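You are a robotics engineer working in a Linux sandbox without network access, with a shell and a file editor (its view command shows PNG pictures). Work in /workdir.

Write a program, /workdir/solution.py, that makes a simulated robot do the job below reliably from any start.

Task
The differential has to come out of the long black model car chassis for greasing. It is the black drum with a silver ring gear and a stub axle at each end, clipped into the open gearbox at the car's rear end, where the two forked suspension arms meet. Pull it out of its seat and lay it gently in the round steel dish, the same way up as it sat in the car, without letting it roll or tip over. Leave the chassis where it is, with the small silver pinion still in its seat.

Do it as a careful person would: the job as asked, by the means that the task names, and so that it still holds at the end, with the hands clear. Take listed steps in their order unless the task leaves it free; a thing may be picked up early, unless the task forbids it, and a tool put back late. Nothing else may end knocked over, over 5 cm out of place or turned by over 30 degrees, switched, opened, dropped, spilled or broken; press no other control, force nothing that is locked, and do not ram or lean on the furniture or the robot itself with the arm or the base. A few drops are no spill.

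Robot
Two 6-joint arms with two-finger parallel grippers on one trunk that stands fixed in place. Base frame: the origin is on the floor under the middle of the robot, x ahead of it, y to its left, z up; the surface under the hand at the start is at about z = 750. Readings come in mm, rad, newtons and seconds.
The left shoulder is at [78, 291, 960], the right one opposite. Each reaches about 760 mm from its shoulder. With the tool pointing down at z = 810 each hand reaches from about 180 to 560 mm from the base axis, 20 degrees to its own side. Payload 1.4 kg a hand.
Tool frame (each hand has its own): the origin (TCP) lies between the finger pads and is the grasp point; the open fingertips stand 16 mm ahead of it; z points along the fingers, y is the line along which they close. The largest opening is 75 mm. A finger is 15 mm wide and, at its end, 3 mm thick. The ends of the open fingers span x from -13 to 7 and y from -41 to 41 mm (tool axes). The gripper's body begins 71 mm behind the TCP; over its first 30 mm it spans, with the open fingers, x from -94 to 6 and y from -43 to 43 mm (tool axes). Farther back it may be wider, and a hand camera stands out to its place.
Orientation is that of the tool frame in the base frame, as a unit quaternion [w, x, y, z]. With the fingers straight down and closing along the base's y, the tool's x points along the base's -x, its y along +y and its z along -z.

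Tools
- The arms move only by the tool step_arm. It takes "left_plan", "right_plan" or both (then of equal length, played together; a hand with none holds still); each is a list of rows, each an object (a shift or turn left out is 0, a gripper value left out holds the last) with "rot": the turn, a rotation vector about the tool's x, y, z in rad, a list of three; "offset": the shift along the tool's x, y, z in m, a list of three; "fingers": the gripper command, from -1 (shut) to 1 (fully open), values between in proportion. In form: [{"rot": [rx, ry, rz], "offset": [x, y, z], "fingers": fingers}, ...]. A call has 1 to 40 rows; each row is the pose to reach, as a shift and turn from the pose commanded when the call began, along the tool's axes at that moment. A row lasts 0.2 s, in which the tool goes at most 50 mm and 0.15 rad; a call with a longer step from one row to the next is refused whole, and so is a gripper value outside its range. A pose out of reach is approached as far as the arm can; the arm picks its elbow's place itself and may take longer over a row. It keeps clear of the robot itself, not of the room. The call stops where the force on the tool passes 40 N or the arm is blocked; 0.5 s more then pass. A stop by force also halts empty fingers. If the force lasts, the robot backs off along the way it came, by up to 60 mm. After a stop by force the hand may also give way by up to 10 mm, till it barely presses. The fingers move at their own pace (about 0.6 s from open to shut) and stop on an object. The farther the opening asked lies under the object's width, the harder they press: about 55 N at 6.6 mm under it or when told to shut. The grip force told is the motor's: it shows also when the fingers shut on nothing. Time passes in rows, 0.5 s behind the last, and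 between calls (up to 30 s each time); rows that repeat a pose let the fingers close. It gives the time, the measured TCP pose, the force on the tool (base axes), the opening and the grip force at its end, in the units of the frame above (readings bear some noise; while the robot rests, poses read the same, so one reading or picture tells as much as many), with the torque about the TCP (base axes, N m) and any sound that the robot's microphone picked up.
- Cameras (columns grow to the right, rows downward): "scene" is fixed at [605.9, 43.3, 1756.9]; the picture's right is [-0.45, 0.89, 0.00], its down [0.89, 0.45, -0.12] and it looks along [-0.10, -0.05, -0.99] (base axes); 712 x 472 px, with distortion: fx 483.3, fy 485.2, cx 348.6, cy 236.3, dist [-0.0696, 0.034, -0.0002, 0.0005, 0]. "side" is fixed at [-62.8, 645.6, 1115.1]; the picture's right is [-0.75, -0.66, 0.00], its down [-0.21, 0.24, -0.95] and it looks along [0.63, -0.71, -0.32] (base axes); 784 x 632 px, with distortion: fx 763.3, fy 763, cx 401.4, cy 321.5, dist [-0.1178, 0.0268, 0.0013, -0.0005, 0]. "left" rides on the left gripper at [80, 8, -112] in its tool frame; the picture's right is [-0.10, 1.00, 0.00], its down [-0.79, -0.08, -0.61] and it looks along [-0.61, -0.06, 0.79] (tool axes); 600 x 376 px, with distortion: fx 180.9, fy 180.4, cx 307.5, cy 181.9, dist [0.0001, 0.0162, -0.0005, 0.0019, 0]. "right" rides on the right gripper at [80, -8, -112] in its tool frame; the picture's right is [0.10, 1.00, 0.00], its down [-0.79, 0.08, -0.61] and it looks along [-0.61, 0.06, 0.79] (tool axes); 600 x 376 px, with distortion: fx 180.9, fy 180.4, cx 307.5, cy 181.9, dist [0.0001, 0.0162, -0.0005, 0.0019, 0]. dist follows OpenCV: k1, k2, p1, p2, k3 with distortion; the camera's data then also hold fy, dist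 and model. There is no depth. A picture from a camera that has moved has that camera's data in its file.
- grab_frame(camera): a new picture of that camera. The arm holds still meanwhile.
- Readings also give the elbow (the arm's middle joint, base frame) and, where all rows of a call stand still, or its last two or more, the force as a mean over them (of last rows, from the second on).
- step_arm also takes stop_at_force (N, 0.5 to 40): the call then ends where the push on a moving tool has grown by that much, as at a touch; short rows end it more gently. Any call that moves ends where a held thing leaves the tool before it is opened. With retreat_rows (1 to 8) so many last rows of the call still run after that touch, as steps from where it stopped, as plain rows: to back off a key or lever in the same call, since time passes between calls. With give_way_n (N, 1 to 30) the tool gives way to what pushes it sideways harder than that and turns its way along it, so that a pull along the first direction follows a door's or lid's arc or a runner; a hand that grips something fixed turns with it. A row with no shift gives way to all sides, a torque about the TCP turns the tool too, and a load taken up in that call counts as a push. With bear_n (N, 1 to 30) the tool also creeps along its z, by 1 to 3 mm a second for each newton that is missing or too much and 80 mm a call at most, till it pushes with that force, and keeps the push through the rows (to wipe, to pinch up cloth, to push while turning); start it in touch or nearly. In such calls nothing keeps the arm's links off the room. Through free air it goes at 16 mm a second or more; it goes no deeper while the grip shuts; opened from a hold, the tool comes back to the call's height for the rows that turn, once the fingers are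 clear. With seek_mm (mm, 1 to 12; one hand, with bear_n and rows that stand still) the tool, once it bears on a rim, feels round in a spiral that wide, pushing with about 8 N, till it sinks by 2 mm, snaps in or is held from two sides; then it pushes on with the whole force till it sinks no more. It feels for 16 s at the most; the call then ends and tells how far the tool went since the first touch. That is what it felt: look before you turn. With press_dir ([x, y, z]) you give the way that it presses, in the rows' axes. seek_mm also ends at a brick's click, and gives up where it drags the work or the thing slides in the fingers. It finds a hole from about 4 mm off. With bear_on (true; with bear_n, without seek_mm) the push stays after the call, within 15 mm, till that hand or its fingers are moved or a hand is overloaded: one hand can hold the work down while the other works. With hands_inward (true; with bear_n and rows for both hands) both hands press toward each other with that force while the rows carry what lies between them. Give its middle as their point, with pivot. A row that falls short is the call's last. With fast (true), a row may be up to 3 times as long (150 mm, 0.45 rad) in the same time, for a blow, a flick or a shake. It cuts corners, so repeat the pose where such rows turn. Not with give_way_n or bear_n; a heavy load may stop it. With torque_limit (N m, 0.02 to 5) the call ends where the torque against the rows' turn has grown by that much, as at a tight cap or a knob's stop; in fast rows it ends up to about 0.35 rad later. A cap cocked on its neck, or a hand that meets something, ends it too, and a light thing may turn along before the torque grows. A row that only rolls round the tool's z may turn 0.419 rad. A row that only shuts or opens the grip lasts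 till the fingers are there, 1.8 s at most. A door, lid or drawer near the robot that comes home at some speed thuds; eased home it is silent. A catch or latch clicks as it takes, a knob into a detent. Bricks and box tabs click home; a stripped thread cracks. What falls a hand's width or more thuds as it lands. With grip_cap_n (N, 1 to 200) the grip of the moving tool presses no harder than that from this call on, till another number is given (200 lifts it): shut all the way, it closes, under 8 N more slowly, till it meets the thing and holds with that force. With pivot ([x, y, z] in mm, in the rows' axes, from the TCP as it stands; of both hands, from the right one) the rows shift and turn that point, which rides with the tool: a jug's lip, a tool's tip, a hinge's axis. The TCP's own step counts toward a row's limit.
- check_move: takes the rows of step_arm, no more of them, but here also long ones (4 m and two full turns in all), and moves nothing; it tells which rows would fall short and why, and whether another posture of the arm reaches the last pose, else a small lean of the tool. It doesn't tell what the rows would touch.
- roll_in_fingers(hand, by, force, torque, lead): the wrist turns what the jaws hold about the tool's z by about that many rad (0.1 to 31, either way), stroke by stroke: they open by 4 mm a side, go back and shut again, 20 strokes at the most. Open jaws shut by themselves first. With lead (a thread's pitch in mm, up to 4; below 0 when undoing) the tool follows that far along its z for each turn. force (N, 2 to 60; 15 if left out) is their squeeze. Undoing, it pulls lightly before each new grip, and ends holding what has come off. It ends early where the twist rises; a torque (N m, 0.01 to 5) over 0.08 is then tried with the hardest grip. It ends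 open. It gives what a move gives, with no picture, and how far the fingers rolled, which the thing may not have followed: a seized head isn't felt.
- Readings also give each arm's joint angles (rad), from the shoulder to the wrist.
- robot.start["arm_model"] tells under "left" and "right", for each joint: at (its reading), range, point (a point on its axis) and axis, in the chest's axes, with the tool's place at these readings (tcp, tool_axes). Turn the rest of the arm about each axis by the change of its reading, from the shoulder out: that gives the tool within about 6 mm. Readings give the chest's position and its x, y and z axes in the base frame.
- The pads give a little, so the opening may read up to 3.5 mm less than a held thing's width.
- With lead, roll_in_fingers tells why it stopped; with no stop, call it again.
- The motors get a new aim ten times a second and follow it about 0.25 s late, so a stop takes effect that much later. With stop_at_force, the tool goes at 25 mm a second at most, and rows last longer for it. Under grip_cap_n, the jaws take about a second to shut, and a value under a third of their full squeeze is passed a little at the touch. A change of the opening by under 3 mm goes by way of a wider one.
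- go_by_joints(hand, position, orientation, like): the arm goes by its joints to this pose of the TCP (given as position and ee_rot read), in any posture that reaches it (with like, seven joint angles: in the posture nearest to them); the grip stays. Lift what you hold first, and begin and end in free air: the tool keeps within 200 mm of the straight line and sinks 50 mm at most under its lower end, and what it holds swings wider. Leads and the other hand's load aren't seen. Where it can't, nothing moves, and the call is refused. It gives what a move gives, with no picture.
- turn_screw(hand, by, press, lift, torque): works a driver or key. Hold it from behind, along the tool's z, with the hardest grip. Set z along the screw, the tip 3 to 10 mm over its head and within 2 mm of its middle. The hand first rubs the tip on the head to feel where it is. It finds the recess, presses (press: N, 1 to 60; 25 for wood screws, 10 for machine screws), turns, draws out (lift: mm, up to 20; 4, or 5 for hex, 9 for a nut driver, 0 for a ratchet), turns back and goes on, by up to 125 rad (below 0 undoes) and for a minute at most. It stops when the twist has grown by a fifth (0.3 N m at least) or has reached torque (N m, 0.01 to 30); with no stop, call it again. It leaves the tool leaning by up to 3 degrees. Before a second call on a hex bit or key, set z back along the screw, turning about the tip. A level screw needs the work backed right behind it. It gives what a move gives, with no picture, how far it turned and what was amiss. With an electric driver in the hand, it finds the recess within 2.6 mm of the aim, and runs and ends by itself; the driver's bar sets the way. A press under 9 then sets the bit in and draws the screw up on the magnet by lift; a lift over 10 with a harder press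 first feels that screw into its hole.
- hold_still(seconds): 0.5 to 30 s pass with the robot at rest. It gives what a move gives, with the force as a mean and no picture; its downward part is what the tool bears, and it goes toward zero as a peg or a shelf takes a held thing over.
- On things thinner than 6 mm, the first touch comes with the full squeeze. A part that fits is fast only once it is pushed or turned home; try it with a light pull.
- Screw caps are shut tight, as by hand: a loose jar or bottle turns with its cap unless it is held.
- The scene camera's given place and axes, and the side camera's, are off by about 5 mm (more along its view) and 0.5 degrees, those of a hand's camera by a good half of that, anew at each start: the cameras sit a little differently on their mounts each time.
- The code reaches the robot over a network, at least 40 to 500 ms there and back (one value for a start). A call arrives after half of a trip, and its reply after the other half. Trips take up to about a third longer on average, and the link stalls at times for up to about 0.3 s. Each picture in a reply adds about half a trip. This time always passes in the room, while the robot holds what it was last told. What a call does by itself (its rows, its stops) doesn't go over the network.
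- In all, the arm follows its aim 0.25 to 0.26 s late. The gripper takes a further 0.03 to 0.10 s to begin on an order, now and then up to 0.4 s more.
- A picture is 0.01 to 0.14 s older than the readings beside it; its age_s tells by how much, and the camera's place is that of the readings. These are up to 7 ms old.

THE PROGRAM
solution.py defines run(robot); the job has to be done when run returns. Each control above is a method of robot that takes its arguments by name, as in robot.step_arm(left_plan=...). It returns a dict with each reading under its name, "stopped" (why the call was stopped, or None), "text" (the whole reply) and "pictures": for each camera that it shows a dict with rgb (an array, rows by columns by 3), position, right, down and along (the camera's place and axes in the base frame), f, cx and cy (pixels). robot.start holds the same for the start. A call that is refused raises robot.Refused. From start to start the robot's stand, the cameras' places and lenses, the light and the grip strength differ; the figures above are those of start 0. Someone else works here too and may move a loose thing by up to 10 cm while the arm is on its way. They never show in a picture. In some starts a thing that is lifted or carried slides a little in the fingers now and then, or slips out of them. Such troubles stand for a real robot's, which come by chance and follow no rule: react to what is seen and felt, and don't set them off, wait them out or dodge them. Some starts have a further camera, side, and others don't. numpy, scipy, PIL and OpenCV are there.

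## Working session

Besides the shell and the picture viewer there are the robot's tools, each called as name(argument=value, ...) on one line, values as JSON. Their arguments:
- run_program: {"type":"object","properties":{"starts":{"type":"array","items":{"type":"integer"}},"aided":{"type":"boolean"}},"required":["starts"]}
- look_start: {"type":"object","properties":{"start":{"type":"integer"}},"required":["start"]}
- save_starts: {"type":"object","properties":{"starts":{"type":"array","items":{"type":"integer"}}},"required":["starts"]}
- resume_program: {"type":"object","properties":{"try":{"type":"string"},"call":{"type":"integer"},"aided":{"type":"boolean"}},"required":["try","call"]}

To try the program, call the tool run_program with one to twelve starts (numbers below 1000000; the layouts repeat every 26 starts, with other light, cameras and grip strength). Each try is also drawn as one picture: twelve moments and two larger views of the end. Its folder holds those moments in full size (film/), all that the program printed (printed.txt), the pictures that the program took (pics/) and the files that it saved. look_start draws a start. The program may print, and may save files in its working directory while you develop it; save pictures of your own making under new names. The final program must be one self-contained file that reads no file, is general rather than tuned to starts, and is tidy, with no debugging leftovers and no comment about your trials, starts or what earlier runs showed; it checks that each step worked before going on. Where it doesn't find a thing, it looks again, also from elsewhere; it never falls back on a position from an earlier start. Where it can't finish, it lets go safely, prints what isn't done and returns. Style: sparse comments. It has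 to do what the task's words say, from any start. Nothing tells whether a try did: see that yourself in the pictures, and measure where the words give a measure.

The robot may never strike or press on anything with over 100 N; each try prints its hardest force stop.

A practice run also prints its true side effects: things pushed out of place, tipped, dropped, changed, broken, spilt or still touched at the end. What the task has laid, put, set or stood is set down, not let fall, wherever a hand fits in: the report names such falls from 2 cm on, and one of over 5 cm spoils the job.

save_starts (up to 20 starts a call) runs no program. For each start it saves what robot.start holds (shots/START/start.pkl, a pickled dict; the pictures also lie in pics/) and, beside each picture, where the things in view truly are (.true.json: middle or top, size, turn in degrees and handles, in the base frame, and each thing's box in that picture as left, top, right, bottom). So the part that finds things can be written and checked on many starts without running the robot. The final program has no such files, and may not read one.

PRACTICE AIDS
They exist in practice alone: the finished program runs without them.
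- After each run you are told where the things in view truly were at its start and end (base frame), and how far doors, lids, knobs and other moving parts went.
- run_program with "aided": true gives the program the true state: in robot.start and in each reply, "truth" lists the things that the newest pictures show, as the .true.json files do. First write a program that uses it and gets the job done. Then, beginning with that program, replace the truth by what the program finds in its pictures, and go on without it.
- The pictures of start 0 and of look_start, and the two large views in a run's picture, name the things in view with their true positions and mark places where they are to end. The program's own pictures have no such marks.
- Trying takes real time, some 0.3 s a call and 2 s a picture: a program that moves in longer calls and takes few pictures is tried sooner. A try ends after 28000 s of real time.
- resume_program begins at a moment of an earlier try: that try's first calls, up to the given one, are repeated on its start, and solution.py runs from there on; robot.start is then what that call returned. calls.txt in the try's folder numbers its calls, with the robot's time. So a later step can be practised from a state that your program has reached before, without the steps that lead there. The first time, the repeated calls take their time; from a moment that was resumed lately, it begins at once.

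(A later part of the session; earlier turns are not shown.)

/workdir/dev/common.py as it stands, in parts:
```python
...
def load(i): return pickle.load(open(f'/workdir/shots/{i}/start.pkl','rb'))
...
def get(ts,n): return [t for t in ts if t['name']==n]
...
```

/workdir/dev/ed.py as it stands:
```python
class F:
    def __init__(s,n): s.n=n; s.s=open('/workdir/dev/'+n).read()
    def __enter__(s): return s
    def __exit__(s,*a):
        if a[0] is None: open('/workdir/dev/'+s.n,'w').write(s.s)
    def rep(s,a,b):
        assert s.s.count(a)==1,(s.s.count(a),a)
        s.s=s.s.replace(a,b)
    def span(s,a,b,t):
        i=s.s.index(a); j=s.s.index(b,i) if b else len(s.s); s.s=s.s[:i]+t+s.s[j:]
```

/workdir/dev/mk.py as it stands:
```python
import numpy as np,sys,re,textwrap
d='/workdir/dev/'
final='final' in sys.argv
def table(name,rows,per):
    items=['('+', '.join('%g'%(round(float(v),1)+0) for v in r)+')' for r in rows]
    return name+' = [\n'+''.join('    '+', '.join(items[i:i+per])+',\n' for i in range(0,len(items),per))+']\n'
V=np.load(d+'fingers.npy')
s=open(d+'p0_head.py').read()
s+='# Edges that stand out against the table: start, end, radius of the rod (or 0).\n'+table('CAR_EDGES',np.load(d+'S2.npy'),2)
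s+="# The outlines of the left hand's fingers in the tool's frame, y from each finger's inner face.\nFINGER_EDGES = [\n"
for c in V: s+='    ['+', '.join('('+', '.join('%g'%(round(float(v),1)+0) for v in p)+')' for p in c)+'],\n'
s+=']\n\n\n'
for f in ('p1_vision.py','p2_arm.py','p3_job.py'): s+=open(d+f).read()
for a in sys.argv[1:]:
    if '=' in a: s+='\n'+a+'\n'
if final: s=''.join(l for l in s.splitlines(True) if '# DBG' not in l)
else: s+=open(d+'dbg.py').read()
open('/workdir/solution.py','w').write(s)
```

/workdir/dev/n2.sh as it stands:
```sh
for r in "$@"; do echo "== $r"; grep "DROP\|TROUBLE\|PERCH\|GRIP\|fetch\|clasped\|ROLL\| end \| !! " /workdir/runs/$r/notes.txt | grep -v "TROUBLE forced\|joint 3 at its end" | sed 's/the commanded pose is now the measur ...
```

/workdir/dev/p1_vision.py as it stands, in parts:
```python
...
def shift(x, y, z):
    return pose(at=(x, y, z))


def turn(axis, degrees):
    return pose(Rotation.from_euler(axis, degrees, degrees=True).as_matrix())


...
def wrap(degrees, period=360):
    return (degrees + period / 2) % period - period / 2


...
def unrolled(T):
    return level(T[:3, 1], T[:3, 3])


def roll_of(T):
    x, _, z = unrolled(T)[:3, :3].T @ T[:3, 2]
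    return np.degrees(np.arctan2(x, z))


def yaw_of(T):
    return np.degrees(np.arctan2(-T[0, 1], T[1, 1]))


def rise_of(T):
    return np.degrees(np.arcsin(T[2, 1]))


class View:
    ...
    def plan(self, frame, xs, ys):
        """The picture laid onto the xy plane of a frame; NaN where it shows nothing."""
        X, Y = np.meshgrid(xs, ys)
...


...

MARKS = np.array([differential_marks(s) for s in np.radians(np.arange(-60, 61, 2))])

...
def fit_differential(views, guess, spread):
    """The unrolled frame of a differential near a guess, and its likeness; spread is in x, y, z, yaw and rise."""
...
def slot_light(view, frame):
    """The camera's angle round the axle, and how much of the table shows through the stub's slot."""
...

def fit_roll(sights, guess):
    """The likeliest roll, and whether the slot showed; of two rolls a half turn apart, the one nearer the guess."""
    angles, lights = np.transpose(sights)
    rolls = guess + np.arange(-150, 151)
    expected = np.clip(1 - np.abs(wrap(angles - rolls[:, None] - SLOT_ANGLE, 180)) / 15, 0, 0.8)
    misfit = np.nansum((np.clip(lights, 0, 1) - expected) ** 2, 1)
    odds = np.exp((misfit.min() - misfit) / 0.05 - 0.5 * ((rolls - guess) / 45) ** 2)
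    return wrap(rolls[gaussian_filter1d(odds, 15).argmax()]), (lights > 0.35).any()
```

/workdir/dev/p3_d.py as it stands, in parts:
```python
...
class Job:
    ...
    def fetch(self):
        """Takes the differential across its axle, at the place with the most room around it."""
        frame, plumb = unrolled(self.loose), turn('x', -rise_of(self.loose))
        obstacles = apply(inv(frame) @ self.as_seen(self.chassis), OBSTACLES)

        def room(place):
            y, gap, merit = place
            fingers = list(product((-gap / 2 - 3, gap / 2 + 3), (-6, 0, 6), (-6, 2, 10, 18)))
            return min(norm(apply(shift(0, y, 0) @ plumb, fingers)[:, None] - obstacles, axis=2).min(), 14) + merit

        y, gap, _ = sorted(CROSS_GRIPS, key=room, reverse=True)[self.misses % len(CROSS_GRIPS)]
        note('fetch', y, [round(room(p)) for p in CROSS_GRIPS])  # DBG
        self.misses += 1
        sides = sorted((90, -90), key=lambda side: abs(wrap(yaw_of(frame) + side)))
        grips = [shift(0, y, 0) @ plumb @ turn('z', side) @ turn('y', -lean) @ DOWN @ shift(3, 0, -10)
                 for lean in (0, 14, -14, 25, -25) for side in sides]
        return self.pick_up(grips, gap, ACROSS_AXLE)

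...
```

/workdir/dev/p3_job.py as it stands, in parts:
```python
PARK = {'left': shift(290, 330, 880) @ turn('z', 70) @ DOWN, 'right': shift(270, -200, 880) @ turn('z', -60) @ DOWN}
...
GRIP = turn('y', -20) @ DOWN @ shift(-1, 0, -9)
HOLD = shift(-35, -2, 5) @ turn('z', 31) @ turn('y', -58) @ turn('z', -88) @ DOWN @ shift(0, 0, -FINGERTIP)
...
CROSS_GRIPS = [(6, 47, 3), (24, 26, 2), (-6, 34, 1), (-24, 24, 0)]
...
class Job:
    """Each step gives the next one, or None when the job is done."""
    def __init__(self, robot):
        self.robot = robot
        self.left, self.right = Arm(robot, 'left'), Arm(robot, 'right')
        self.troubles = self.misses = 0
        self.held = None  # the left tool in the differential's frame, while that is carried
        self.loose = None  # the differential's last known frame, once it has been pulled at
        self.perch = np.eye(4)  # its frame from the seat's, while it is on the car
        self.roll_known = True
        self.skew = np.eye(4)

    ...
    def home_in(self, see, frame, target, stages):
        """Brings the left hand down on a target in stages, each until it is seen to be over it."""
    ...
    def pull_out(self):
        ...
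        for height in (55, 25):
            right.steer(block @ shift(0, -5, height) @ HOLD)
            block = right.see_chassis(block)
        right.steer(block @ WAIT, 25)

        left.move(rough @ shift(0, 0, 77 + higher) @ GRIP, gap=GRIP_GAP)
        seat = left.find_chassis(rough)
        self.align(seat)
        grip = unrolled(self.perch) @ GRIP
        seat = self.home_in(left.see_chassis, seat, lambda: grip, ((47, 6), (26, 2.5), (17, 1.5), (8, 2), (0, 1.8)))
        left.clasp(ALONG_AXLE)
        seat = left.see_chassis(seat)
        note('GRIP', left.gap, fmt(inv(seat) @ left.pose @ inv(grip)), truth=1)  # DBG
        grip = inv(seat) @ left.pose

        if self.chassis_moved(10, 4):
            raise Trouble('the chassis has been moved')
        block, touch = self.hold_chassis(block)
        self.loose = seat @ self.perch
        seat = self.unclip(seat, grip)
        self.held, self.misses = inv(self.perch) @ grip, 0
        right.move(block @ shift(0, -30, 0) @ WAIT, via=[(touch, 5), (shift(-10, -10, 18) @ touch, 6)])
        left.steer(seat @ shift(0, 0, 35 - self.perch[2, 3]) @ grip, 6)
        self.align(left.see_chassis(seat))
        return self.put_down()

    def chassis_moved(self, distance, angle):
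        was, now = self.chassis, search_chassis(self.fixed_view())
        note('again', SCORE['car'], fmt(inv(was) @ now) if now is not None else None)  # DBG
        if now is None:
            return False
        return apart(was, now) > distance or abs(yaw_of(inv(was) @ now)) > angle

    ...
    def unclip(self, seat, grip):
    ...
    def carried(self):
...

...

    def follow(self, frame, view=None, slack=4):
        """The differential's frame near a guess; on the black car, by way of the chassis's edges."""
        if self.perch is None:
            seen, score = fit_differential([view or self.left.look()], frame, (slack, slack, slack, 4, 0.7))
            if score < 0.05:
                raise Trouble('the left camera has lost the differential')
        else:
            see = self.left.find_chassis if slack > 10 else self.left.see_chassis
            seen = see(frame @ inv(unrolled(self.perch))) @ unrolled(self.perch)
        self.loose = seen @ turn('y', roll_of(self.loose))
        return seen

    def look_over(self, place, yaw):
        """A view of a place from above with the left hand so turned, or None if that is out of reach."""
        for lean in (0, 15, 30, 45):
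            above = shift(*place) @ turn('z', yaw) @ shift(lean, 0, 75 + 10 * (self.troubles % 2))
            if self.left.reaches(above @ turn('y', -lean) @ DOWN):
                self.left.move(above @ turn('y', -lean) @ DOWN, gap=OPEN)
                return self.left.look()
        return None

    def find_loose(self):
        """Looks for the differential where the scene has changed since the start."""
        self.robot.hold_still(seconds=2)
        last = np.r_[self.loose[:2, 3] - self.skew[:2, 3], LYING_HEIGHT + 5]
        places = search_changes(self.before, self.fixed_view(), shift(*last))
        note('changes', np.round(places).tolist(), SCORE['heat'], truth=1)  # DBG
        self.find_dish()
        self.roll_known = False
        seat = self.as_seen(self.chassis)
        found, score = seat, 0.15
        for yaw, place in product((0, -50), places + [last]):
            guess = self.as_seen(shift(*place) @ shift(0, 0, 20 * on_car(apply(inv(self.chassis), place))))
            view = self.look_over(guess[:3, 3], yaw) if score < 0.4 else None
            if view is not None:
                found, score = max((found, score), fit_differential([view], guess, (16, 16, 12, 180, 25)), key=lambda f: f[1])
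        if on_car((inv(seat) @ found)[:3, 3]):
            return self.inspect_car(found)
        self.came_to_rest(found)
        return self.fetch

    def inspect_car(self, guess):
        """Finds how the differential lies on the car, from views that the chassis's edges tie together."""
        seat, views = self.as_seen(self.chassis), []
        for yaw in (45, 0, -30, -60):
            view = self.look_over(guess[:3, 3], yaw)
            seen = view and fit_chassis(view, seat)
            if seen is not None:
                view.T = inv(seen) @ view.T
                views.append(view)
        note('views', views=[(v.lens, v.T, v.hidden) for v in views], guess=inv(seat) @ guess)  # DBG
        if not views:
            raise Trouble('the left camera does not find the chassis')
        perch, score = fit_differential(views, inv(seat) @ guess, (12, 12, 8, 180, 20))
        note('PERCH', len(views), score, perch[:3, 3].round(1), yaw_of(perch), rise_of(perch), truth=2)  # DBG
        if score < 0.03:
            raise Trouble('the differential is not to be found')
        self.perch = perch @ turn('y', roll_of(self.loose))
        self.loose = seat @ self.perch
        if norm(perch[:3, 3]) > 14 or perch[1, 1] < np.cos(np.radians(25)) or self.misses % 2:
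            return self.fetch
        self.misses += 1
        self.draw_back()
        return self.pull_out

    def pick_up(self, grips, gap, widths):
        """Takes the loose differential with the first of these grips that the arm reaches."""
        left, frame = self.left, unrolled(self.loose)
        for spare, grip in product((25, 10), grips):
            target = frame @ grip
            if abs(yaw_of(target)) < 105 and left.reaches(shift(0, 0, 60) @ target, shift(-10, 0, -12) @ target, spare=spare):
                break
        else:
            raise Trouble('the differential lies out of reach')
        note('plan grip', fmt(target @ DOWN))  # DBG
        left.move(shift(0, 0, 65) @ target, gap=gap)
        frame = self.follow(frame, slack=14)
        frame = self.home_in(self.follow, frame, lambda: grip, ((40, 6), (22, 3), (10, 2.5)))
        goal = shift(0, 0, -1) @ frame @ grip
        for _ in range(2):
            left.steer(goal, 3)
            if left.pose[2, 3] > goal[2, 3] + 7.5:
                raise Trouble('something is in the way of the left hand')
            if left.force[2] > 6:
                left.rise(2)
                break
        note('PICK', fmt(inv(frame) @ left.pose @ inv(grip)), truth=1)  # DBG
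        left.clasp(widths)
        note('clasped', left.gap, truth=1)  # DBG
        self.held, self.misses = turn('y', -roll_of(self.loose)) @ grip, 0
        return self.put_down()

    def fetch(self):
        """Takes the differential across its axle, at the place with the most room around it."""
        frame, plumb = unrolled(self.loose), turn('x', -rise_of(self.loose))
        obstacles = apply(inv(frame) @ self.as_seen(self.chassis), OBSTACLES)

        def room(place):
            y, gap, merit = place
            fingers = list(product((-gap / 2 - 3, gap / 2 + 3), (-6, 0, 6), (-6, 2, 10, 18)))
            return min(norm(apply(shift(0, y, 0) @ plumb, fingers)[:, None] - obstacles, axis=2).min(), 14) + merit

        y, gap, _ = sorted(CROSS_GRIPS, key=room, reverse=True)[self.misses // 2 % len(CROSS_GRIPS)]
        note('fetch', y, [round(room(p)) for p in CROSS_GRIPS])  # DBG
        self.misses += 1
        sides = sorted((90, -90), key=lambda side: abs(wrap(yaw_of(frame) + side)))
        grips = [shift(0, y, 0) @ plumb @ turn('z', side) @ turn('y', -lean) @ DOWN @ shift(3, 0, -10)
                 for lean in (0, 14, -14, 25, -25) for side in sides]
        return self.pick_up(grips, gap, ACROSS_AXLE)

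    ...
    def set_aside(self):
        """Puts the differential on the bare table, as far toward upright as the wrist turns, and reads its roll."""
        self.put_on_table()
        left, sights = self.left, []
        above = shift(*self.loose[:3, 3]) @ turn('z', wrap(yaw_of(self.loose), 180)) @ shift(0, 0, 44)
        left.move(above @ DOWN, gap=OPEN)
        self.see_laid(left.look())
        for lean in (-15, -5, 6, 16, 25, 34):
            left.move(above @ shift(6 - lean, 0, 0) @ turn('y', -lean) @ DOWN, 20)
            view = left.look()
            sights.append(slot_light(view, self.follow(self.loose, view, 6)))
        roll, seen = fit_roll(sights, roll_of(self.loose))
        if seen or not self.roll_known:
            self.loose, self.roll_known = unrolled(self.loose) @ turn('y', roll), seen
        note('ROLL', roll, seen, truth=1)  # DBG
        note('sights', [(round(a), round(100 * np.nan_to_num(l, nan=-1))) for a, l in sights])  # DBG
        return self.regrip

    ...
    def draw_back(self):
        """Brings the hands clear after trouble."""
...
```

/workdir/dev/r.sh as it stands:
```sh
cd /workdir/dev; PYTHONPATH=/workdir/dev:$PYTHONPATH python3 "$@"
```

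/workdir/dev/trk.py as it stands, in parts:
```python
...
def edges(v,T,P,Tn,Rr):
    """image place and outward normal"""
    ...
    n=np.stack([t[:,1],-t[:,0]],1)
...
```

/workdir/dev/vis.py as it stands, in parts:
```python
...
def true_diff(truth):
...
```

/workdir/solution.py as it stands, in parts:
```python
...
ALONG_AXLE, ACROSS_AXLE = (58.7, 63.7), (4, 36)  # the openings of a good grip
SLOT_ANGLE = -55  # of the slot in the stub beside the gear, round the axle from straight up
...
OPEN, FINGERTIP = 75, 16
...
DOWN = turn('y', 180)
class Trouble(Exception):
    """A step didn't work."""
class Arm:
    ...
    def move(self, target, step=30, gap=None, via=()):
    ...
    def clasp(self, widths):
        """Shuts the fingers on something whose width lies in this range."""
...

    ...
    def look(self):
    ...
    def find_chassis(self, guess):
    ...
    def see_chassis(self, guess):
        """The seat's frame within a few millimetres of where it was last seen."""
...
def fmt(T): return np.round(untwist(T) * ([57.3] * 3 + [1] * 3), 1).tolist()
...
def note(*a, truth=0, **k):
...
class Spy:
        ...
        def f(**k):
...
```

```bash
cd /workdir; bash dev/n2.sh 033_start67 033_start85 033_start87 | cut -c1-125
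```

```text
== 033_start67
42.8 GRIP 61.4 [-0.1, -0.1, 0.5, 0.8, 0.2, 0.2] TRUE [456  23 782] yaw 0 rise 0 roll 0
57.0 !! ['heard: pop'] None 
61.9 TROUBLE the differential has not come out TRUE [455  24 783] yaw 0 rise 0 roll 4
125.4 PERCH 4 0.13 [ 0.8 -5.1  0.5] 0.28 -1.91 TRUE [ 0 -5 -1] yaw 0 rise -1 roll 0
181.3 GRIP 61.4 [-0.2, -0.4, -0.3, 0.5, 1.2, -0.2] TRUE [455  16 781] yaw 0 rise -1 roll 0
214.5 DROP 0 
274.0 PERCH 4 0.04 [-3.6 -2.5  4.2] -14.06 -10.48 TRUE [-4 -3  3] yaw -14 rise -10 roll -70
335.2 GRIP 61.4 [-0.1, -0.1, -0.4, 0.6, 0.9, -0.2] TRUE [449  17 785] yaw -14 rise -10 roll -70
360.2 !! [] stopped in row 4 held thing left the tool;  
360.2 TROUBLE row 4 held thing left the tool TRUE [454  16 782] yaw 0 rise 0 roll -4
433.0 PERCH 4 0.17 [ 0.6 -3.8  0.8] -0.49 -1.66 TRUE [ 0 -3  0] yaw 0 rise 0 roll -4
485.5 GRIP 61.4 [-0.1, 0.3, -0.3, -0.3, 1.1, -1.7] TRUE [454  16 782] yaw 0 rise 0 roll 0
519.1 DROP 40 
565.3 PERCH 4 0.49 [-33.9  -3.4  14.7] 0.5 15.09 TRUE [-35  -3  14] yaw 2 rise 17 roll 0
565.3 fetch 24 [9, 15, 5, 8] 
594.2 clasped 9.0 TRUE [419  15 796] yaw 3 rise 17 roll 3
653.8 ROLL -0.87 True TRUE [371 319 764] yaw 0 rise 16 roll 0
672.3 clasped 61.4 TRUE [371 318 764] yaw 0 rise 16 roll 0
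689.5 DROP 0 
757.7 PERCH 4 0.14 [ 0.3 -4.5  0.7] 0.34 -2.21 TRUE [ 0 -4 -1] yaw 0 rise -1 roll -32
811.4 GRIP 61.4 [-0.3, -0.3, 0.0, 1.1, 0.5, -0.7] TRUE [454  15 781] yaw 0 rise -1 roll -28
844.0 DROP 4 
903.0 PERCH 4 0.23 [ 4.5 -3.   3. ] 13.08 -11.01 TRUE [ 4 -2  3] yaw 13 rise -10 roll -6
963.7 GRIP 61.7 [0.6, 0.4, -0.0, -1.6, 0.5, -2.7] TRUE [458  17 785] yaw 13 rise -10 roll -11
999.0 DROP 0 
1071.4 PERCH 4 0.18 [ 0.7 -4.7  1. ] -0.53 -2.14 TRUE [ 0 -4  0] yaw 0 rise 0 roll 15
1125.0 GRIP 61.4 [-0.2, -0.3, -0.3, 1.9, 0.7, -0.4] TRUE [454  14 781] yaw 0 rise -1 roll 14
1204.2 ROLL 18.98 True TRUE [376 318 764] yaw 0 rise 16 roll 19
1222.8 clasped 61.4 TRUE [376 318 764] yaw 0 rise 16 roll 19
1265.4 end (np.float64(0.0), np.True_, np.False_, np.True_) TRUE [334 202 768] yaw 0 rise 16 roll 0
== 033_start85
42.9 GRIP 61.6 [-0.0, 0.2, 0.0, -0.3, 0.4, -0.4] TRUE [406  23 782] yaw 0 rise 0 roll 0
50.8 !! ["right hand out of reach, approached as far as the arm can: row 5 (row 5: the arm would meet the robot's body; short
53.7 !! ['heard: pop'] None 
59.6 !! ["right hand out of reach, approached as far as the arm can: row 3 (row 3: the arm would meet the robot's body; short
69.3 DROP 22 
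70.1 !! ["right hand out of reach, approached as far as the arm can: row 1 (row 1: the arm would meet the robot's body; short
71.0 !! ["right hand out of reach, approached as far as the arm can: row 1 (row 1: the arm would meet the robot's body; short
71.8 !! ["right hand out of reach, approached as far as the arm can: row 1 (row 1: the arm would meet the robot's body; short
78.7 !! ["right hand out of reach, approached as far as the arm can: row 1 (row 1: the arm would meet the robot's body; short
127.6 PERCH 4 0.38 [-19.3  -8.5  14.8] -0.48 16.17 TRUE [-20  -8  14] yaw 0 rise 17 roll 0
127.6 fetch 24 [8, 15, 7, 10] 
155.1 clasped 9.0 TRUE [385  13 796] yaw -1 rise 18 roll 0
211.8 ROLL 2.77 True TRUE [380 282 764] yaw 0 rise 16 roll 0
229.1 clasped 61.4 TRUE [380 281 764] yaw -1 rise 17 roll 0
244.6 DROP 4 
245.5 !! ["right hand out of reach, approached as far as the arm can: row 1 (row 1: the arm would meet the robot's body; shor
246.3 !! ["right hand out of reach, approached as far as the arm can: row 1 (row 1: the arm would meet the robot's body; shor
247.1 !! ["right hand out of reach, approached as far as the arm can: row 1 (row 1: the arm would meet the robot's body; shor
254.0 !! ["right hand out of reach, approached as far as the arm can: row 1 (row 1: the arm would meet the robot's body; shor
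299.9 PERCH 4 0.04 [ 0.3 -3.5  1. ] 0.09 -0.45 TRUE [ 0 -4  0] yaw 1 rise 0 roll 0
310.4 !! ["right hand out of reach, approached as far as the arm can: row 1 (row 1: the arm would meet the robot's body; shor
311.2 !! ["right hand out of reach, approached as far as the arm can: row 1 (row 1: the arm would meet the robot's body; shor
354.8 GRIP 61.6 [0.4, 0.2, -0.0, 0.2, 0.2, -0.9] TRUE [404  16 782] yaw 1 rise 0 roll 4
361.9 !! ["right hand out of reach, approached as far as the arm can: row 3 (row 3: the arm would meet the robot's body; shor
381.8 DROP 8 
443.3 PERCH 4 0.07 [ 0.6 -0.6  1.5] -0.38 -0.76 TRUE [ 0 -1  0] yaw 1 rise 0 roll 61
491.4 GRIP 61.6 [0.1, -0.2, 0.1, -1.2, -0.4, -3.0] TRUE [404  19 782] yaw 0 rise 0 roll 59
499.1 !! ["right hand out of reach, approached as far as the arm can: row 4 (row 4: the arm would meet the robot's body; shor
507.9 !! ["right hand out of reach, approached as far as the arm can: row 3 (row 3: the arm would meet the robot's body; shor
515.7 DROP 30 
516.6 !! ["right hand out of reach, approached as far as the arm can: row 1 (row 1: the arm would meet the robot's body; shor
517.4 !! ["right hand out of reach, approached as far as the arm can: row 1 (row 1: the arm would meet the robot's body; shor
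518.2 !! ["right hand out of reach, approached as far as the arm can: row 1 (row 1: the arm would meet the robot's body; shor
525.1 !! ["right hand out of reach, approached as far as the arm can: row 1 (row 1: the arm would meet the robot's body; shor
567.1 PERCH 4 0.4 [-26.   -3.9  14.4] -13.76 16.42 TRUE [-27  -5  14] yaw -11 rise 18 roll 70
567.1 fetch 24 [10, 16, 3, 6] 
600.9 clasped 10.6 TRUE [375  16 796] yaw -10 rise 17 roll 70
607.3 !! ['left hand out of reach, approached as far as the arm can: row 3 (row 3: the arm would meet the other arm; short by
657.0 ROLL 42.93 False TRUE [374 292 764] yaw 0 rise 16 roll 51
672.1 clasped 61.6 TRUE [374 291 764] yaw 0 rise 16 roll 51
687.4 DROP 30 
688.3 !! ["right hand out of reach, approached as far as the arm can: row 1 (row 1: the arm would meet the robot's body; shor
689.1 !! ["right hand out of reach, approached as far as the arm can: row 1 (row 1: the arm would meet the robot's body; shor
730.0 PERCH 3 0.48 [-36.3 -24.2   7.7] -6.78 44.85 TRUE [-37 -27   8] yaw -6 rise 42 roll -15
730.0 fetch 24 [8, 16, 11, 6] 
761.2 clasped 8.8 TRUE [365 -11 790] yaw -3 rise 42 roll -30
813.5 ROLL 69.35 False TRUE [376 290 764] yaw 30 rise 17 roll -45
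827.6 clasped 61.6 TRUE [376 290 764] yaw 30 rise 17 roll -45
871.9 ROLL 49.05 False TRUE [382 289 764] yaw -1 rise 16 roll -91
886.7 clasped 61.4 TRUE [382 290 764] yaw 0 rise 16 roll -89
934.4 ROLL 79.74 False TRUE [411 287 764] yaw -28 rise 16 roll -38
951.5 clasped 61.6 TRUE [411 287 764] yaw -28 rise 16 roll -38
996.8 ROLL 51.25 False TRUE [381 289 764] yaw 1 rise 16 roll -90
1013.4 clasped 61.4 TRUE [381 288 764] yaw 1 rise 17 roll -90
1057.0 ROLL -37.98 False TRUE [382 292 764] yaw 0 rise 16 roll -142
1070.8 clasped 61.2 TRUE [383 293 764] yaw 0 rise 16 roll -143
1112.0 ROLL -35.28 False TRUE [373 293 764] yaw 1 rise 17 roll -109
1129.7 clasped 61.2 TRUE [373 293 764] yaw 1 rise 17 roll -110
1172.3 ROLL -34.34 False TRUE [379 291 764] yaw -1 rise 16 roll -70
1186.6 clasped 60.9 TRUE [380 290 764] yaw -1 rise 17 roll -70
1228.7 ROLL -35.01 False TRUE [378 294 764] yaw -1 rise 16 roll -36
1245.3 clasped 61.4 TRUE [379 292 764] yaw -1 rise 16 roll -36
1287.8 ROLL 2.51 True TRUE [376 290 764] yaw -1 rise 16 roll 0
1306.4 clasped 61.4 TRUE [379 288 764] yaw -2 rise 16 roll 0
1349.7 end (np.float64(0.0), np.True_, np.False_, np.True_) TRUE [287 196 768] yaw -59 rise 16 roll 0
== 033_start87
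47.8 GRIP 61.3 [0.1, 0.2, -0.0, 0.4, 0.4, -0.3] TRUE [456  72 782] yaw 0 rise 0 roll 0
63.2 !! ['heard: pop'] None 
79.4 !! [] stopped in row 4 held thing left the tool;  
79.4 TROUBLE row 4 held thing left the tool TRUE [455  71 783] yaw 0 rise 0 roll 9
140.2 PERCH 4 0.12 [ 1.  -1.   2.3] -1.1 -2.41 TRUE [ 0 -1  1] yaw 0 rise 0 roll 9
197.6 !! ['heard: snap'] None 
197.6 GRIP 61.3 [0.5, -0.2, -0.1, 0.3, 1.5, -2.1] TRUE [455  71 782] yaw 0 rise 0 roll 9
214.8 !! ['heard: pop'] None 
237.2 DROP 8 
308.3 PERCH 4 0.26 [ 4.7 -2.7  4.3] 13.23 -11.32 TRUE [ 4 -3  3] yaw 12 rise -10 roll 79
375.9 TROUBLE the fingers have missed their hold TRUE [462  73 794] yaw 3 rise -42 roll 79
468.9 PERCH 4 0.14 [0.6 0.2 0.6] -0.24 -1.6 TRUE [0 0 0] yaw 1 rise 0 roll 70
468.9 fetch 24 [5, 5, 3, 2] 
501.9 TROUBLE the fingers have missed their hold TRUE [463  62 782] yaw 1 rise -2 roll 24
590.3 PERCH 4 0.13 [ 1.2 -4.8  0.4] -1.63 -2.21 TRUE [ 0 -4 -1] yaw -2 rise -1 roll 38
647.5 GRIP 61.3 [-0.1, -0.4, -0.4, 2.0, 0.9, -0.0] TRUE [473  63 781] yaw -2 rise -1 roll 38
687.2 DROP 8 
782.3 PERCH 4 0.19 [ 4.5 -3.2  4.2] 13.23 -13.02 TRUE [ 4 -2  3] yaw 12 rise -10 roll 136
846.7 GRIP 61.3 [0.2, 0.1, -0.5, 0.2, 1.9, 0.1] TRUE [477  63 785] yaw 13 rise -11 roll 131
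887.0 DROP 16 
983.0 PERCH 4 0.07 [-1.4 -2.9  4.1] -9.74 -11.6 TRUE [-2 -2  3] yaw -9 rise -10 roll -162
1044.9 GRIP 61.3 [-0.1, -0.0, 0.0, 2.5, 1.5, 1.6] TRUE [471  62 785] yaw -9 rise -10 roll -162
1084.6 DROP 8 
1181.3 PERCH 4 0.16 [ 0.4 -1.   0.7] -0.79 -2.82 TRUE [0 0 0] yaw 0 rise 0 roll -114
1238.9 GRIP 61.3 [-0.5, 0.1, 0.4, 1.1, -0.3, 0.6] TRUE [474  62 782] yaw 0 rise 0 roll -112
1279.6 DROP 0 
1386.8 PERCH 4 0.23 [ 0.6 -2.9  7.9] 2.02 -19.68 TRUE [ 0 -3  7] yaw 3 rise -19 roll -105
1450.2 GRIP 61.3 [0.0, -0.1, 0.1, 0.8, 0.3, -0.8] TRUE [473  56 789] yaw 3 rise -19 roll -103
1545.8 ROLL -35.82 False TRUE [395 368 764] yaw -4 rise 16 roll -69
1570.1 clasped 61.3 TRUE [395 368 764] yaw -4 rise 16 roll -70
1624.7 ROLL -37.63 False TRUE [393 368 764] yaw -2 rise 16 roll -36
1647.5 clasped 61.3 TRUE [395 368 764] yaw -2 rise 16 roll -40
1703.3 ROLL -3.07 True TRUE [394 365 764] yaw -3 rise 16 roll 0
1724.6 clasped 61.3 TRUE [394 364 764] yaw -3 rise 16 roll -3
1728.0 !! [] stopped in row 8 held thing left the tool;  
1728.0 TROUBLE row 8 held thing left the tool TRUE [384 357 764] yaw -4 rise 16 roll 1
1752.2 fetch 6 [17, 16, 15, 14] 
1781.0 clasped 31.9 TRUE [385 356 764] yaw -4 rise 17 roll 1
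1838.9 ROLL -0.84 True TRUE [395 367 764] yaw -1 rise 16 roll 0
1862.7 clasped 61.3 TRUE [396 366 764] yaw -2 rise 16 roll 0
1866.4 !! [] stopped in row 8 held thing left the tool;  
1866.4 TROUBLE row 8 held thing left the tool TRUE [385 339 764] yaw -5 rise 16 roll -3
1883.5 fetch 6 [17, 16, 15, 14] 
1913.3 clasped 32.1 TRUE [386 338 764] yaw -5 rise 16 roll -3
1972.9 ROLL -38.02 False TRUE [393 367 764] yaw 0 rise 16 roll -14
1992.5 clasped 61.3 TRUE [393 366 764] yaw 0 rise 16 roll -18
2048.9 ROLL 19.76 True TRUE [393 368 764] yaw -1 rise 16 roll 15
2069.7 clasped 61.3 TRUE [392 368 764] yaw -1 rise 16 roll 19
2116.2 end (np.float64(0.0), np.True_, np.False_, np.True_) TRUE [334 251 768] yaw -2 rise 16 roll 0
```

```bash
cd /workdir; cat > /tmp/h.py <<'E'
from vis import *
import sys
for r in sys.argv[1:]:
    L=pickle.load(open('/workdir/runs/%s/log.pkl'%r,'rb')); cur=None; print(r); prev=(0,0); ev=''
    for i,e in enumerate(L):
        t=e.get('reply',{}).get('truth')
        if t and get(t,'crown gear'):
            D=true_diff(t); h=get(t,'crown gear')[0]['now']; cur=(roll_of(D),h,get(t,'differential')[0]['tilt'] if get(t,'differential') else None)
        if e['kind']=='note' and e['a'][0] in('PERCH','GRIP','yaw','clasped','DROP','TROUBLE','ROLL'):
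            k=e['a'][0]
            if k in('DROP','TROUBLE'):
                ev+=' '+(k+str(e['a'][1]) if k=='DROP' else '' if 'forced' in e['a'][1] else 'slip' if 'left the tool' in e['a'][1] else 'trouble'); continue
            dc,dh=wrap(cur[0]-prev[0]),cur[1]-prev[1]
            if abs(dh)>8 or ev.strip(): print('   %-22s ->%-8s drum %+5d hinge %+5d bearings %+5d   (now drum %d hinge %d tilt %s)'%(ev,k,dc,dh,wrap(dc+dh),cur[0],cur[1],cur[2]))
            prev=cur; ev=''
E
bash dev/r.sh /tmp/h.py 033_start67 033_start85 033_start87
```

```text
Traceback (most recent call last):
  File "/tmp/h.py", line 1, in <module>
    from vis import *
  File "/workdir/dev/vis.py", line 3, in <module>
    exec(open('/workdir/dev/p0_head.py').read()+open('/workdir/dev/p1_vision.py').read())
    ~~~~^^^^^^^^^^^^^^^^^^^^^^^^^^^^^^^^^^^^^^^^^^^^^^^^^^^^^^^^^^^^^^^^^^^^^^^^^^^^^^^^^
  File "<string>", line 147, in <module>
NameError: name 'CAR_EDGES' is not defined
```

```bash
cd /workdir; sed -i "s|^exec(open('/workdir/dev/p0_head.py').read()+|CAR_EDGES=np.load('/workdir/dev/S2.npy')\ndef note(*a,**k): pass\ndef fmt(T): return np.round(untwist(T)*([57.3]*3+[1]*3),1).tolist()\nexec(open('/workdir/dev/p0_head.py').read()+|; /^CAR=edge_points/d" dev/vis.py; bash dev/r.sh /tmp/h.py 033_start67 033_start85 033_start87
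```

```text
033_start67
    trouble               ->PERCH    drum    +0 hinge    -1 bearings    -1   (now drum 0 hinge -1 tilt 1)
    DROP0                 ->PERCH    drum   -70 hinge   -75 bearings  -145   (now drum -70 hinge -76 tilt 147)
    slip                  ->PERCH    drum   +66 hinge   -41 bearings   +24   (now drum -4 hinge -118 tilt 120)
    DROP40                ->PERCH    drum    +0 hinge    -2 bearings    -3   (now drum 0 hinge -120 tilt 119)
    DROP0                 ->PERCH    drum   -32 hinge    -8 bearings   -40   (now drum -32 hinge -129 tilt 160)
    DROP4                 ->PERCH    drum   +21 hinge   -16 bearings    +4   (now drum -6 hinge -142 tilt 149)
    DROP0                 ->PERCH    drum   +26 hinge   -19 bearings    +6   (now drum 15 hinge -162 tilt 150)
                          ->yaw      drum    +0 hinge   -14 bearings   -14   (now drum 14 hinge -177 tilt 164)
033_start85
    DROP22                ->PERCH    drum    +0 hinge    +0 bearings    +0   (now drum 0 hinge 0 tilt 17)
    DROP4                 ->PERCH    drum    +0 hinge    -2 bearings    -3   (now drum 0 hinge -2 tilt 0)
    DROP8                 ->PERCH    drum   +56 hinge   +47 bearings  +104   (now drum 61 hinge 45 tilt 106)
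    DROP30                ->PERCH    drum   +11 hinge   -12 bearings    +0   (now drum 70 hinge 34 tilt 101)
    DROP30                ->PERCH    drum   -66 hinge    +0 bearings   -66   (now drum -15 hinge 37 tilt 46)
                          ->clasped  drum   -15 hinge   +24 bearings    +8   (now drum -30 hinge 62 tilt 52)
033_start87
    slip                  ->PERCH    drum    +9 hinge    -7 bearings    +1   (now drum 9 hinge -7 tilt 0)
    DROP8                 ->PERCH    drum   +70 hinge   -38 bearings   +32   (now drum 79 hinge -45 tilt 38)
    trouble               ->PERCH    drum    -9 hinge    +7 bearings    -2   (now drum 70 hinge -38 tilt 30)
    trouble               ->PERCH    drum   -31 hinge   +33 bearings    +1   (now drum 38 hinge -5 tilt 34)
    DROP8                 ->PERCH    drum   +97 hinge   -61 bearings   +36   (now drum 136 hinge -66 tilt 70)
    DROP16                ->PERCH    drum   +65 hinge    -3 bearings   +62   (now drum -162 hinge -70 tilt 126)
    DROP8                 ->PERCH    drum   +47 hinge   -55 bearings    -7   (now drum -114 hinge -125 tilt 122)
    DROP0                 ->PERCH    drum    +7 hinge   -39 bearings   -32   (now drum -105 hinge -163 tilt 93)
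    slip                  ->clasped  drum    +4 hinge    +0 bearings    +4   (now drum 1 hinge -163 tilt 157)
    slip                  ->clasped  drum    -4 hinge    +0 bearings    -4   (now drum -3 hinge -163 tilt 157)
```

```bash
cd /workdir; cat > /tmp/r.py <<'E'
from vis import *
import sys
L=pickle.load(open('/workdir/runs/%s/log.pkl'%sys.argv[1],'rb')); t0,t1=float(sys.argv[2]),float(sys.argv[3]); side=sys.argv[4]
for e in L:
    if e['kind']=='step_arm' and side+'_plan' in e['args'] and t0<=e['reply']['clock']<=t1:
        r=e['reply']; odd=[l for l in r['text'].split('\n') if 'out of reach' in l]
        D=true_diff(r.get('truth',[]))
        print(r['clock'],len(e['args'][side+'_plan']),np.round(r[side+'_position']),np.round(r[side+'_joint angles'],1) if side=='right' else (np.round(r['left_ft_force']).tolist(),r['left_finger_gap'],D is not None and (D[:3,3].tolist(),round(yaw_of(D)),round(rise_of(D)))),odd[0][55:190] if odd else '')
E
bash dev/r.sh /tmp/r.py 033_start85 0 80 right; echo; bash dev/r.sh /tmp/r.py 033_start87 360 377 left; echo; for d in runs/03[0-2]*; do n=$(grep -c "right hand out of reach" $d/notes.txt); [ $n -gt 0 ] && echo -n "$(basename $d):$n "; done
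```

```text
5.9 10 [ 271. -200.  878.] [ 0.3 -0.   0.   2.3  0.9  1.6  1.3] 
7.3 3 [ 310. -202.  880.] [0.2 0.1 0.  2.1 0.9 1.6 1.3] 
8.9 4 [ 269. -242.  859.] [ 0.1 -0.   0.   2.3  0.8  1.6  1.1] 
10.5 4 [ 270. -162.  860.] [0.4 0.  0.  2.3 0.8 1.6 1.4] 
11.8 3 [ 268. -201.  877.] [ 0.3 -0.   0.   2.3  0.9  1.6  1.3] 
15.4 10 [350.  -3. 890.] [ 0.8  0.1  0.   2.6 -0.6  1.8  1.7] 
20.8 4 [334.  26. 876.] [ 0.9  0.3  0.   2.6 -0.9  1.9  1.7] 
22.4 3 [333.  26. 848.] [ 0.9  0.4  0.   2.7 -1.   1.9  1.7] 
24.3 5 [295. -57. 844.] [ 0.8  0.4  0.   3.  -1.3  1.8  1.7] 
45.4 6 [316.   8. 842.] [ 0.9  0.5  0.   2.8 -1.2  1.9  1.7] 
46.9 3 [327.  32. 834.] [ 0.9  0.5  0.   2.6 -1.1  1.9  1.7] 
49.2 7 [328.  32. 817.] [ 0.9  0.6  0.   2.6 -1.1  1.9  1.7] 
50.8 7 [326.  32. 813.] [ 0.9  0.6  0.   2.6 -1.1  1.9  1.7] an: row 5 (row 5: the arm would meet the robot's body; short by 6.0 mm and 0.017 rad)
59.6 10 [325.  31. 814.] [ 0.9  0.6  0.   2.6 -1.1  1.9  1.7] an: row 3 (row 3: the arm would meet the robot's body; short by 5.0 mm and 0.0 rad)
70.1 8 [325.  30. 814.] [ 0.9  0.6  0.   2.6 -1.1  1.9  1.7] an: row 1 (row 1: the arm would meet the robot's body; short by 4.0 mm and 0.0 rad)
71.0 4 [325.  30. 814.] [ 0.9  0.6  0.   2.6 -1.1  1.9  1.7] an: row 1 (row 1: the arm would meet the robot's body; short by 26.0 mm and 0.0 rad)
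71.8 10 [325.  30. 814.] [ 0.9  0.6  0.   2.6 -1.1  1.9  1.7] an: row 1 (row 1: the arm would meet the robot's body; short by 26.0 mm and 0.122 rad)
78.7 10 [324.  28. 814.] [ 0.9  0.6  0.   2.6 -1.1  1.9  1.7] an: row 1 (row 1: the arm would meet the robot's body; short by 27.0 mm and 0.122 rad)

361.2 4 [454.  66. 817.] ([-3.0, 1.0, 1.0], 69.1, ([459.0, 68.0, 785.0], 13, -11)) 
363.3 2 [452.  65. 817.] ([-3.0, 3.0, 0.0], 69.1, ([459.0, 68.0, 785.0], 13, -11)) 
365.7 3 [454.  63. 819.] ([-4.0, 3.0, 0.0], 69.1, ([459.0, 68.0, 785.0], 13, -11)) 
368.3 4 [456.  60. 816.] ([-0.0, 1.0, 2.0], 69.1, ([459.0, 68.0, 785.0], 13, -11)) 
370.5 3 [453.  61. 810.] ([-2.0, 2.0, 2.0], 69.1, ([459.0, 68.0, 785.0], 13, -11)) 
372.9 3 [452.  63. 803.] ([-1.0, 1.0, 3.0], 69.1, ([457.0, 75.0, 794.0], 11, -39)) 
375.9 5 [454.  61. 806.] ([-2.0, 2.0, 3.0], 46.2, ([462.0, 73.0, 794.0], 4, -43)) 
```

```bash
cd /workdir/dev; grep " cal \|car any wide\|car right\|PRESS" /workdir/runs/033_start85/notes.txt | head -14 | cut -c1-140; cat > /tmp/e.py <<'E'
from ed import F
with F('p1_vision.py') as f:
    f.span('def fit_roll(',None,'''def weigh_rolls(odds, sights):
    """The odds of each error in the reckoned roll, given how the slot showed from these angles."""
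    angles, lights = np.transpose(sights)
    expected = np.clip(1 - np.abs(wrap(angles - ROLLS[:, None] - SLOT_ANGLE, 180)) / 15, 0, 0.8)
    misfit = np.nansum((np.clip(lights, 0, 1) - expected) ** 2, 1)
    odds = (odds / odds.max() + 1e-3) * np.exp((misfit.min() - misfit) / 0.05)
    return gaussian_filter1d(odds, 15, mode='wrap')
''')
    f.rep('MARKS = np.array(','ROLLS = np.arange(-180, 180)\nMARKS = np.array(')
with F('p3_job.py') as f:
    f.rep('''  # its frame from the seat's, while it is on the car
        self.roll_known = True
''','''  # its unrolled frame from the seat's, while it is on the car
        self.roll_known, self.roll_odds = True, 1.0 * (ROLLS == 0)
''')
    f.span('        grip = unrolled(self.perch) @ GRIP','        if self.chassis_moved','''        stages = ((47, 6), (26, 2.5), (17, 1.5), (8, 2), (0, 1.8))
        seat = self.home_in(self.see_perched, seat @ self.perch, lambda: GRIP, stages) @ inv(self.perch)
        left.clasp(ALONG_AXLE)
        seat = left.see_chassis(seat)
        note('GRIP', left.gap, fmt(inv(seat @ self.perch) @ left.pose @ inv(GRIP)), truth=1)  # DBG
        grip = inv(seat) @ left.pose

''')
    f.rep('''        self.loose = seat @ self.perch
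        seat = self.unclip(seat, grip)
        self.held, self.misses = inv(self.perch) @ grip, 0
''','''        self.loose = seat @ self.perch @ turn('y', 0 if self.loose is None else roll_of(self.loose))
        held = inv(self.loose) @ seat @ grip
        seat = self.unclip(seat, grip)
        self.held = held
''')
    f.rep('''    def chassis_moved(self''','''    def see_perched(self, guess):
        """The differential's frame on the black car, by way of the chassis's edges."""
        return self.left.see_chassis(guess @ inv(self.perch)) @ self.perch

    def chassis_moved(self''')
    f.span('    def follow(self','    def look_over','''    def follow(self, frame, view=None, slack=4):
        """The differential's frame off the car, near a guess."""
        seen, score = fit_differential([view or self.left.look()], frame, (slack, slack, slack, 4, 0.7))
        if score < 0.05:
            raise Trouble('the left camera has lost the differential')
        self.loose = seen @ turn('y', roll_of(self.loose))
        return seen

''')
    f.rep('''        frame = self.follow(frame, slack=14)
        frame = self.home_in(self.follow, frame,''','''        if self.perch is None:
            see, frame = self.follow, self.follow(frame, slack=14)
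        else:
            see, frame = self.see_perched, left.find_chassis(frame @ inv(self.perch)) @ self.perch
        frame = self.home_in(see, frame,''')
    f.rep('''        self.roll_known = False
''','''        self.roll_known, self.roll_odds = False, gaussian_filter1d(self.roll_odds, 45, mode='wrap')
''')
    f.span('        if score < 0.03:','    def pick_up','''        seated = norm(perch[:3, 3]) < 14 and perch[1, 1] > np.cos(np.radians(25))
        if score < (-0.1 if seated else 0.08):
            raise Trouble('the differential is not to be found')
        self.perch, self.loose = perch, seat @ perch @ turn('y', roll_of(self.loose))
        if not seated:
            return self.fetch
        self.draw_back()
        return self.pull_out

''')
    f.rep("[self.misses // 2 % len(CROSS_GRIPS)]","[self.misses % len(CROSS_GRIPS)]")
    f.span('            sights.append(slot_light(','''        note('sights\'''','''            self.follow(self.loose, view, 6)
            sights.append(slot_light(view, self.loose))
        seen = any(light > 0.35 for _, light in sights)
        if seen or not self.roll_known:
            odds = weigh_rolls(self.roll_odds, sights)
            error = ROLLS[odds.argmax()]
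            self.loose, self.roll_known, self.roll_odds = self.loose @ turn('y', error), seen, np.roll(odds, -error)
        note('ROLL', roll_of(self.loose), seen, truth=1)  # DBG
''')
    f.rep('''        self.loose, self.held = self.carried(), None
        left.grip(min(''','''        self.loose, self.held, self.perch = self.carried(), None, None
        left.grip(min(''')
E
bash r.sh /tmp/e.py; python3 mk.py; cat >> /workdir/solution.py <<'E'
def run(robot):
    job = Job(robot); right = job.right
    job.left.move(PARK['left']); right.move(PARK['right'])
    seat = shift(406, 22, 782)
    right.move(seat @ shift(-10, -20, 110) @ HOLD, gap=0)
    for yaw, lean, roll in [(31, 58, -88), (36, 58, -88), (42, 58, -88), (50, 58, -88), (31, 52, -88), (31, 64, -88), (31, 58, -75), (31, 58, -100), (40, 52, -88)]:
        H = shift(-35, -2, 5) @ turn('z', yaw) @ turn('y', -lean) @ turn('z', roll) @ DOWN @ shift(0, 0, -FINGERTIP)
        out = []
        for d in ((0, 0, 0), (0, 20, 20), (0, -20, 20), (0, 0, -15)):
            lo, hi = -16, 112
            while hi - lo > 4:
                m = (lo + hi) / 2
                text = robot.check_move(**right.plan([shift(30, 0, 0) @ shift(*d) @ seat @ H, shift(-m, 0, 0) @ shift(*d) @ seat @ H]))['text']
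                if 'short' in text: hi = m; why = text[text.index('('):][8:30]
                else: lo = m
            out.append((lo, why))
        print(yaw, lean, roll, [o[0] for o in out], out[0][1])
E
```

```text
3.0 cal left 0.96 [-0.0, -0.0, 0.0, -0.3, 0.4, -1.5] 
5.9 cal right 0.51 [-0.0, 0.0, -0.1, 2.5, 1.1, -0.1] 
7.3 cal right 0.5 [-0.0, 0.0, -0.1, 2.6, 1.1, -0.1] 
8.9 cal right 0.51 [0.0, 0.0, -0.1, 2.5, 1.1, -0.1] 
15.4 car any wide 254 [3.8, -4.6, -0.2, -16.4, 18.7, 33.5] 
20.8 car right near 221 [-43.3, -14.0, 66.4] [0.5, 0.6, -0.3, -5.7, 0.5, -0.0] 
22.4 car right near 155 [-44.5, -14.3, 39.1] [-0.0, 0.0, 0.1, -1.7, -1.5, -0.7] 
27.4 car any wide 272 [-0.4, 3.7, -0.7, -4.3, 1.5, -0.1] 
45.4 car right near 134 [-58.5, -32.1, 31.8] [-0.4, 0.2, -0.2, -3.2, -0.5, 2.9] 
46.9 car right near 128 [-46.6, -9.0, 24.3] [0.5, -0.1, -0.2, -1.5, 0.1, -2.6] 
50.8 PRESS [ -2.7  -0.7 -11.7] 
109.2 car any wide 241 [-0.7, 0.1, 1.4, -2.9, -1.3, 1.2] 
115.9 car any wide 195 [-0.3, 0.2, 0.9, -5.3, -2.2, 1.5] 
121.7 car any wide 275 [-0.0, 0.2, 1.0, -5.2, -1.3, 1.2] 
```

run_program(starts=[85], aided=true)

```text
start 85: the program ran to its end; ended at 30 s after 183 calls; force stops 0; side effects: none; picture: runs/034_start85/film.png
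truly, at the start (base frame, mm): model car chassis middle [592.0, 20.0, 766.0], turned -90.0 degrees; steel parts dish middle [280.0, 200.0, 760.0], turned -90.0 degrees; steel washer middle [298.0, 222.0, 755.0], turned -90.0 degrees; right suspension arm middle [402.0, -28.0, 779.0], turned to -0.0 degrees (shut 0.0, open 22.0); left suspension arm middle [403.0, 67.0, 777.0], turned to -0.0 degrees (shut 0.0, open 22.0); steel washer middle [277.0, 226.0, 755.0], turned -50.0 degrees; crown gear middle [406.0, 25.0, 782.0], turned to -0.0 degrees (shut 0.0, open 360.0); differential middle [406.0, 22.0, 782.0], turned -90.0 degrees; pinion shaft middle [431.0, 21.0, 782.0], turned to -0.0 degrees (shut 0.0, open 360.0); pinion in its bearings middle [432.0, 21.0, 782.0], turned -90.0 degrees; 2 mm black hex key middle [550.0, 125.0, 751.0], turned -102.0 degrees; small screwdriver middle [485.0, 364.0, 758.0], turned 7.0 degrees; white cap middle [560.0, 311.0, 758.0], turned 39.0 degrees; 3 mm silver hex key middle [462.0, 409.0, 751.0], turned -10.0 degrees; thread lock tube middle [579.0, 288.0, 756.0], turned 39.0 degrees; drive shaft middle [478.0, -340.0, 753.0], turned -94.0 degrees
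truly, at the end (base frame, mm): model car chassis middle [592.0, 20.0, 766.0], turned -90.0 degrees; steel parts dish middle [280.0, 200.0, 760.0], turned -90.0 degrees; right suspension arm middle [402.0, -28.0, 779.0], turned to -0.0 degrees (shut 0.0, open 22.0); differential middle [406.0, 22.0, 782.0], turned -90.0 degrees; crown gear middle [406.0, 25.0, 782.0], turned to -0.0 degrees (shut 0.0, open 360.0); pinion shaft middle [431.0, 21.0, 782.0], turned to -0.0 degrees (shut 0.0, open 360.0); pinion in its bearings middle [432.0, 21.0, 782.0], turned -90.0 degrees; left suspension arm middle [403.0, 67.0, 777.0], turned to -0.0 degrees (shut 0.0, open 22.0); steel washer middle [277.0, 226.0, 755.0], turned -50.0 degrees; steel washer middle [298.0, 222.0, 755.0], turned -90.0 degrees; small screwdriver middle [485.0, 364.0, 758.0], turned 7.0 degrees; 3 mm silver hex key middle [462.0, 409.0, 751.0], turned -10.0 degrees; 2 mm black hex key middle [550.0, 125.0, 751.0], turned -102.0 degrees; white cap middle [560.0, 311.0, 758.0], turned 39.0 degrees; art brush middle [515.0, 480.0, 755.0], turned 2.0 degrees; art brush middle [500.0, 508.0, 755.0], turned -1.0 degrees
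truly, parts that move: right suspension arm turns from 0 (shut) to 22 (open) degrees: -0 at the start, -0 to -0 on the way, -0 at the end; left suspension arm turns from 0 (shut) to 22 (open) degrees: -0 at the start, -0 to -0 on the way, -0 at the end; crown gear turns from 0 (shut) to 360 (open) degrees: -0 at the start, -0 to -0 on the way, -0 at the end; pinion shaft turns from 0 (shut) to 360 (open) degrees: -0 at the start, -0 to -0 on the way, -0 at the end; parts scale tare button slides from 0 (shut) to 2 (open) mm: -0 at the start, -0 to -0 on the way, -0 at the end
31 58 -88 [44.0, 44.0, 48.0, 44.0] the arm would meet the
36 58 -88 [44.0, 44.0, 48.0, 44.0] the arm would meet the
42 58 -88 [44.0, 44.0, 48.0, 44.0] the arm would meet the
50 58 -88 [48.0, 48.0, 48.0, 48.0] the arm would meet the
31 52 -88 [48.0, 108.0, 108.0, 48.0] the arm would meet the
31 64 -88 [32.0, 40.0, 40.0, 8.0] the arm would meet the
31 58 -75 [36.0, 36.0, 36.0, 36.0] the arm would meet the
31 58 -100 [52.0, 84.0, 96.0, 40.0] the arm would meet the
40 52 -88 [48.0, 108.0, 108.0, 48.0] the arm would meet the
```

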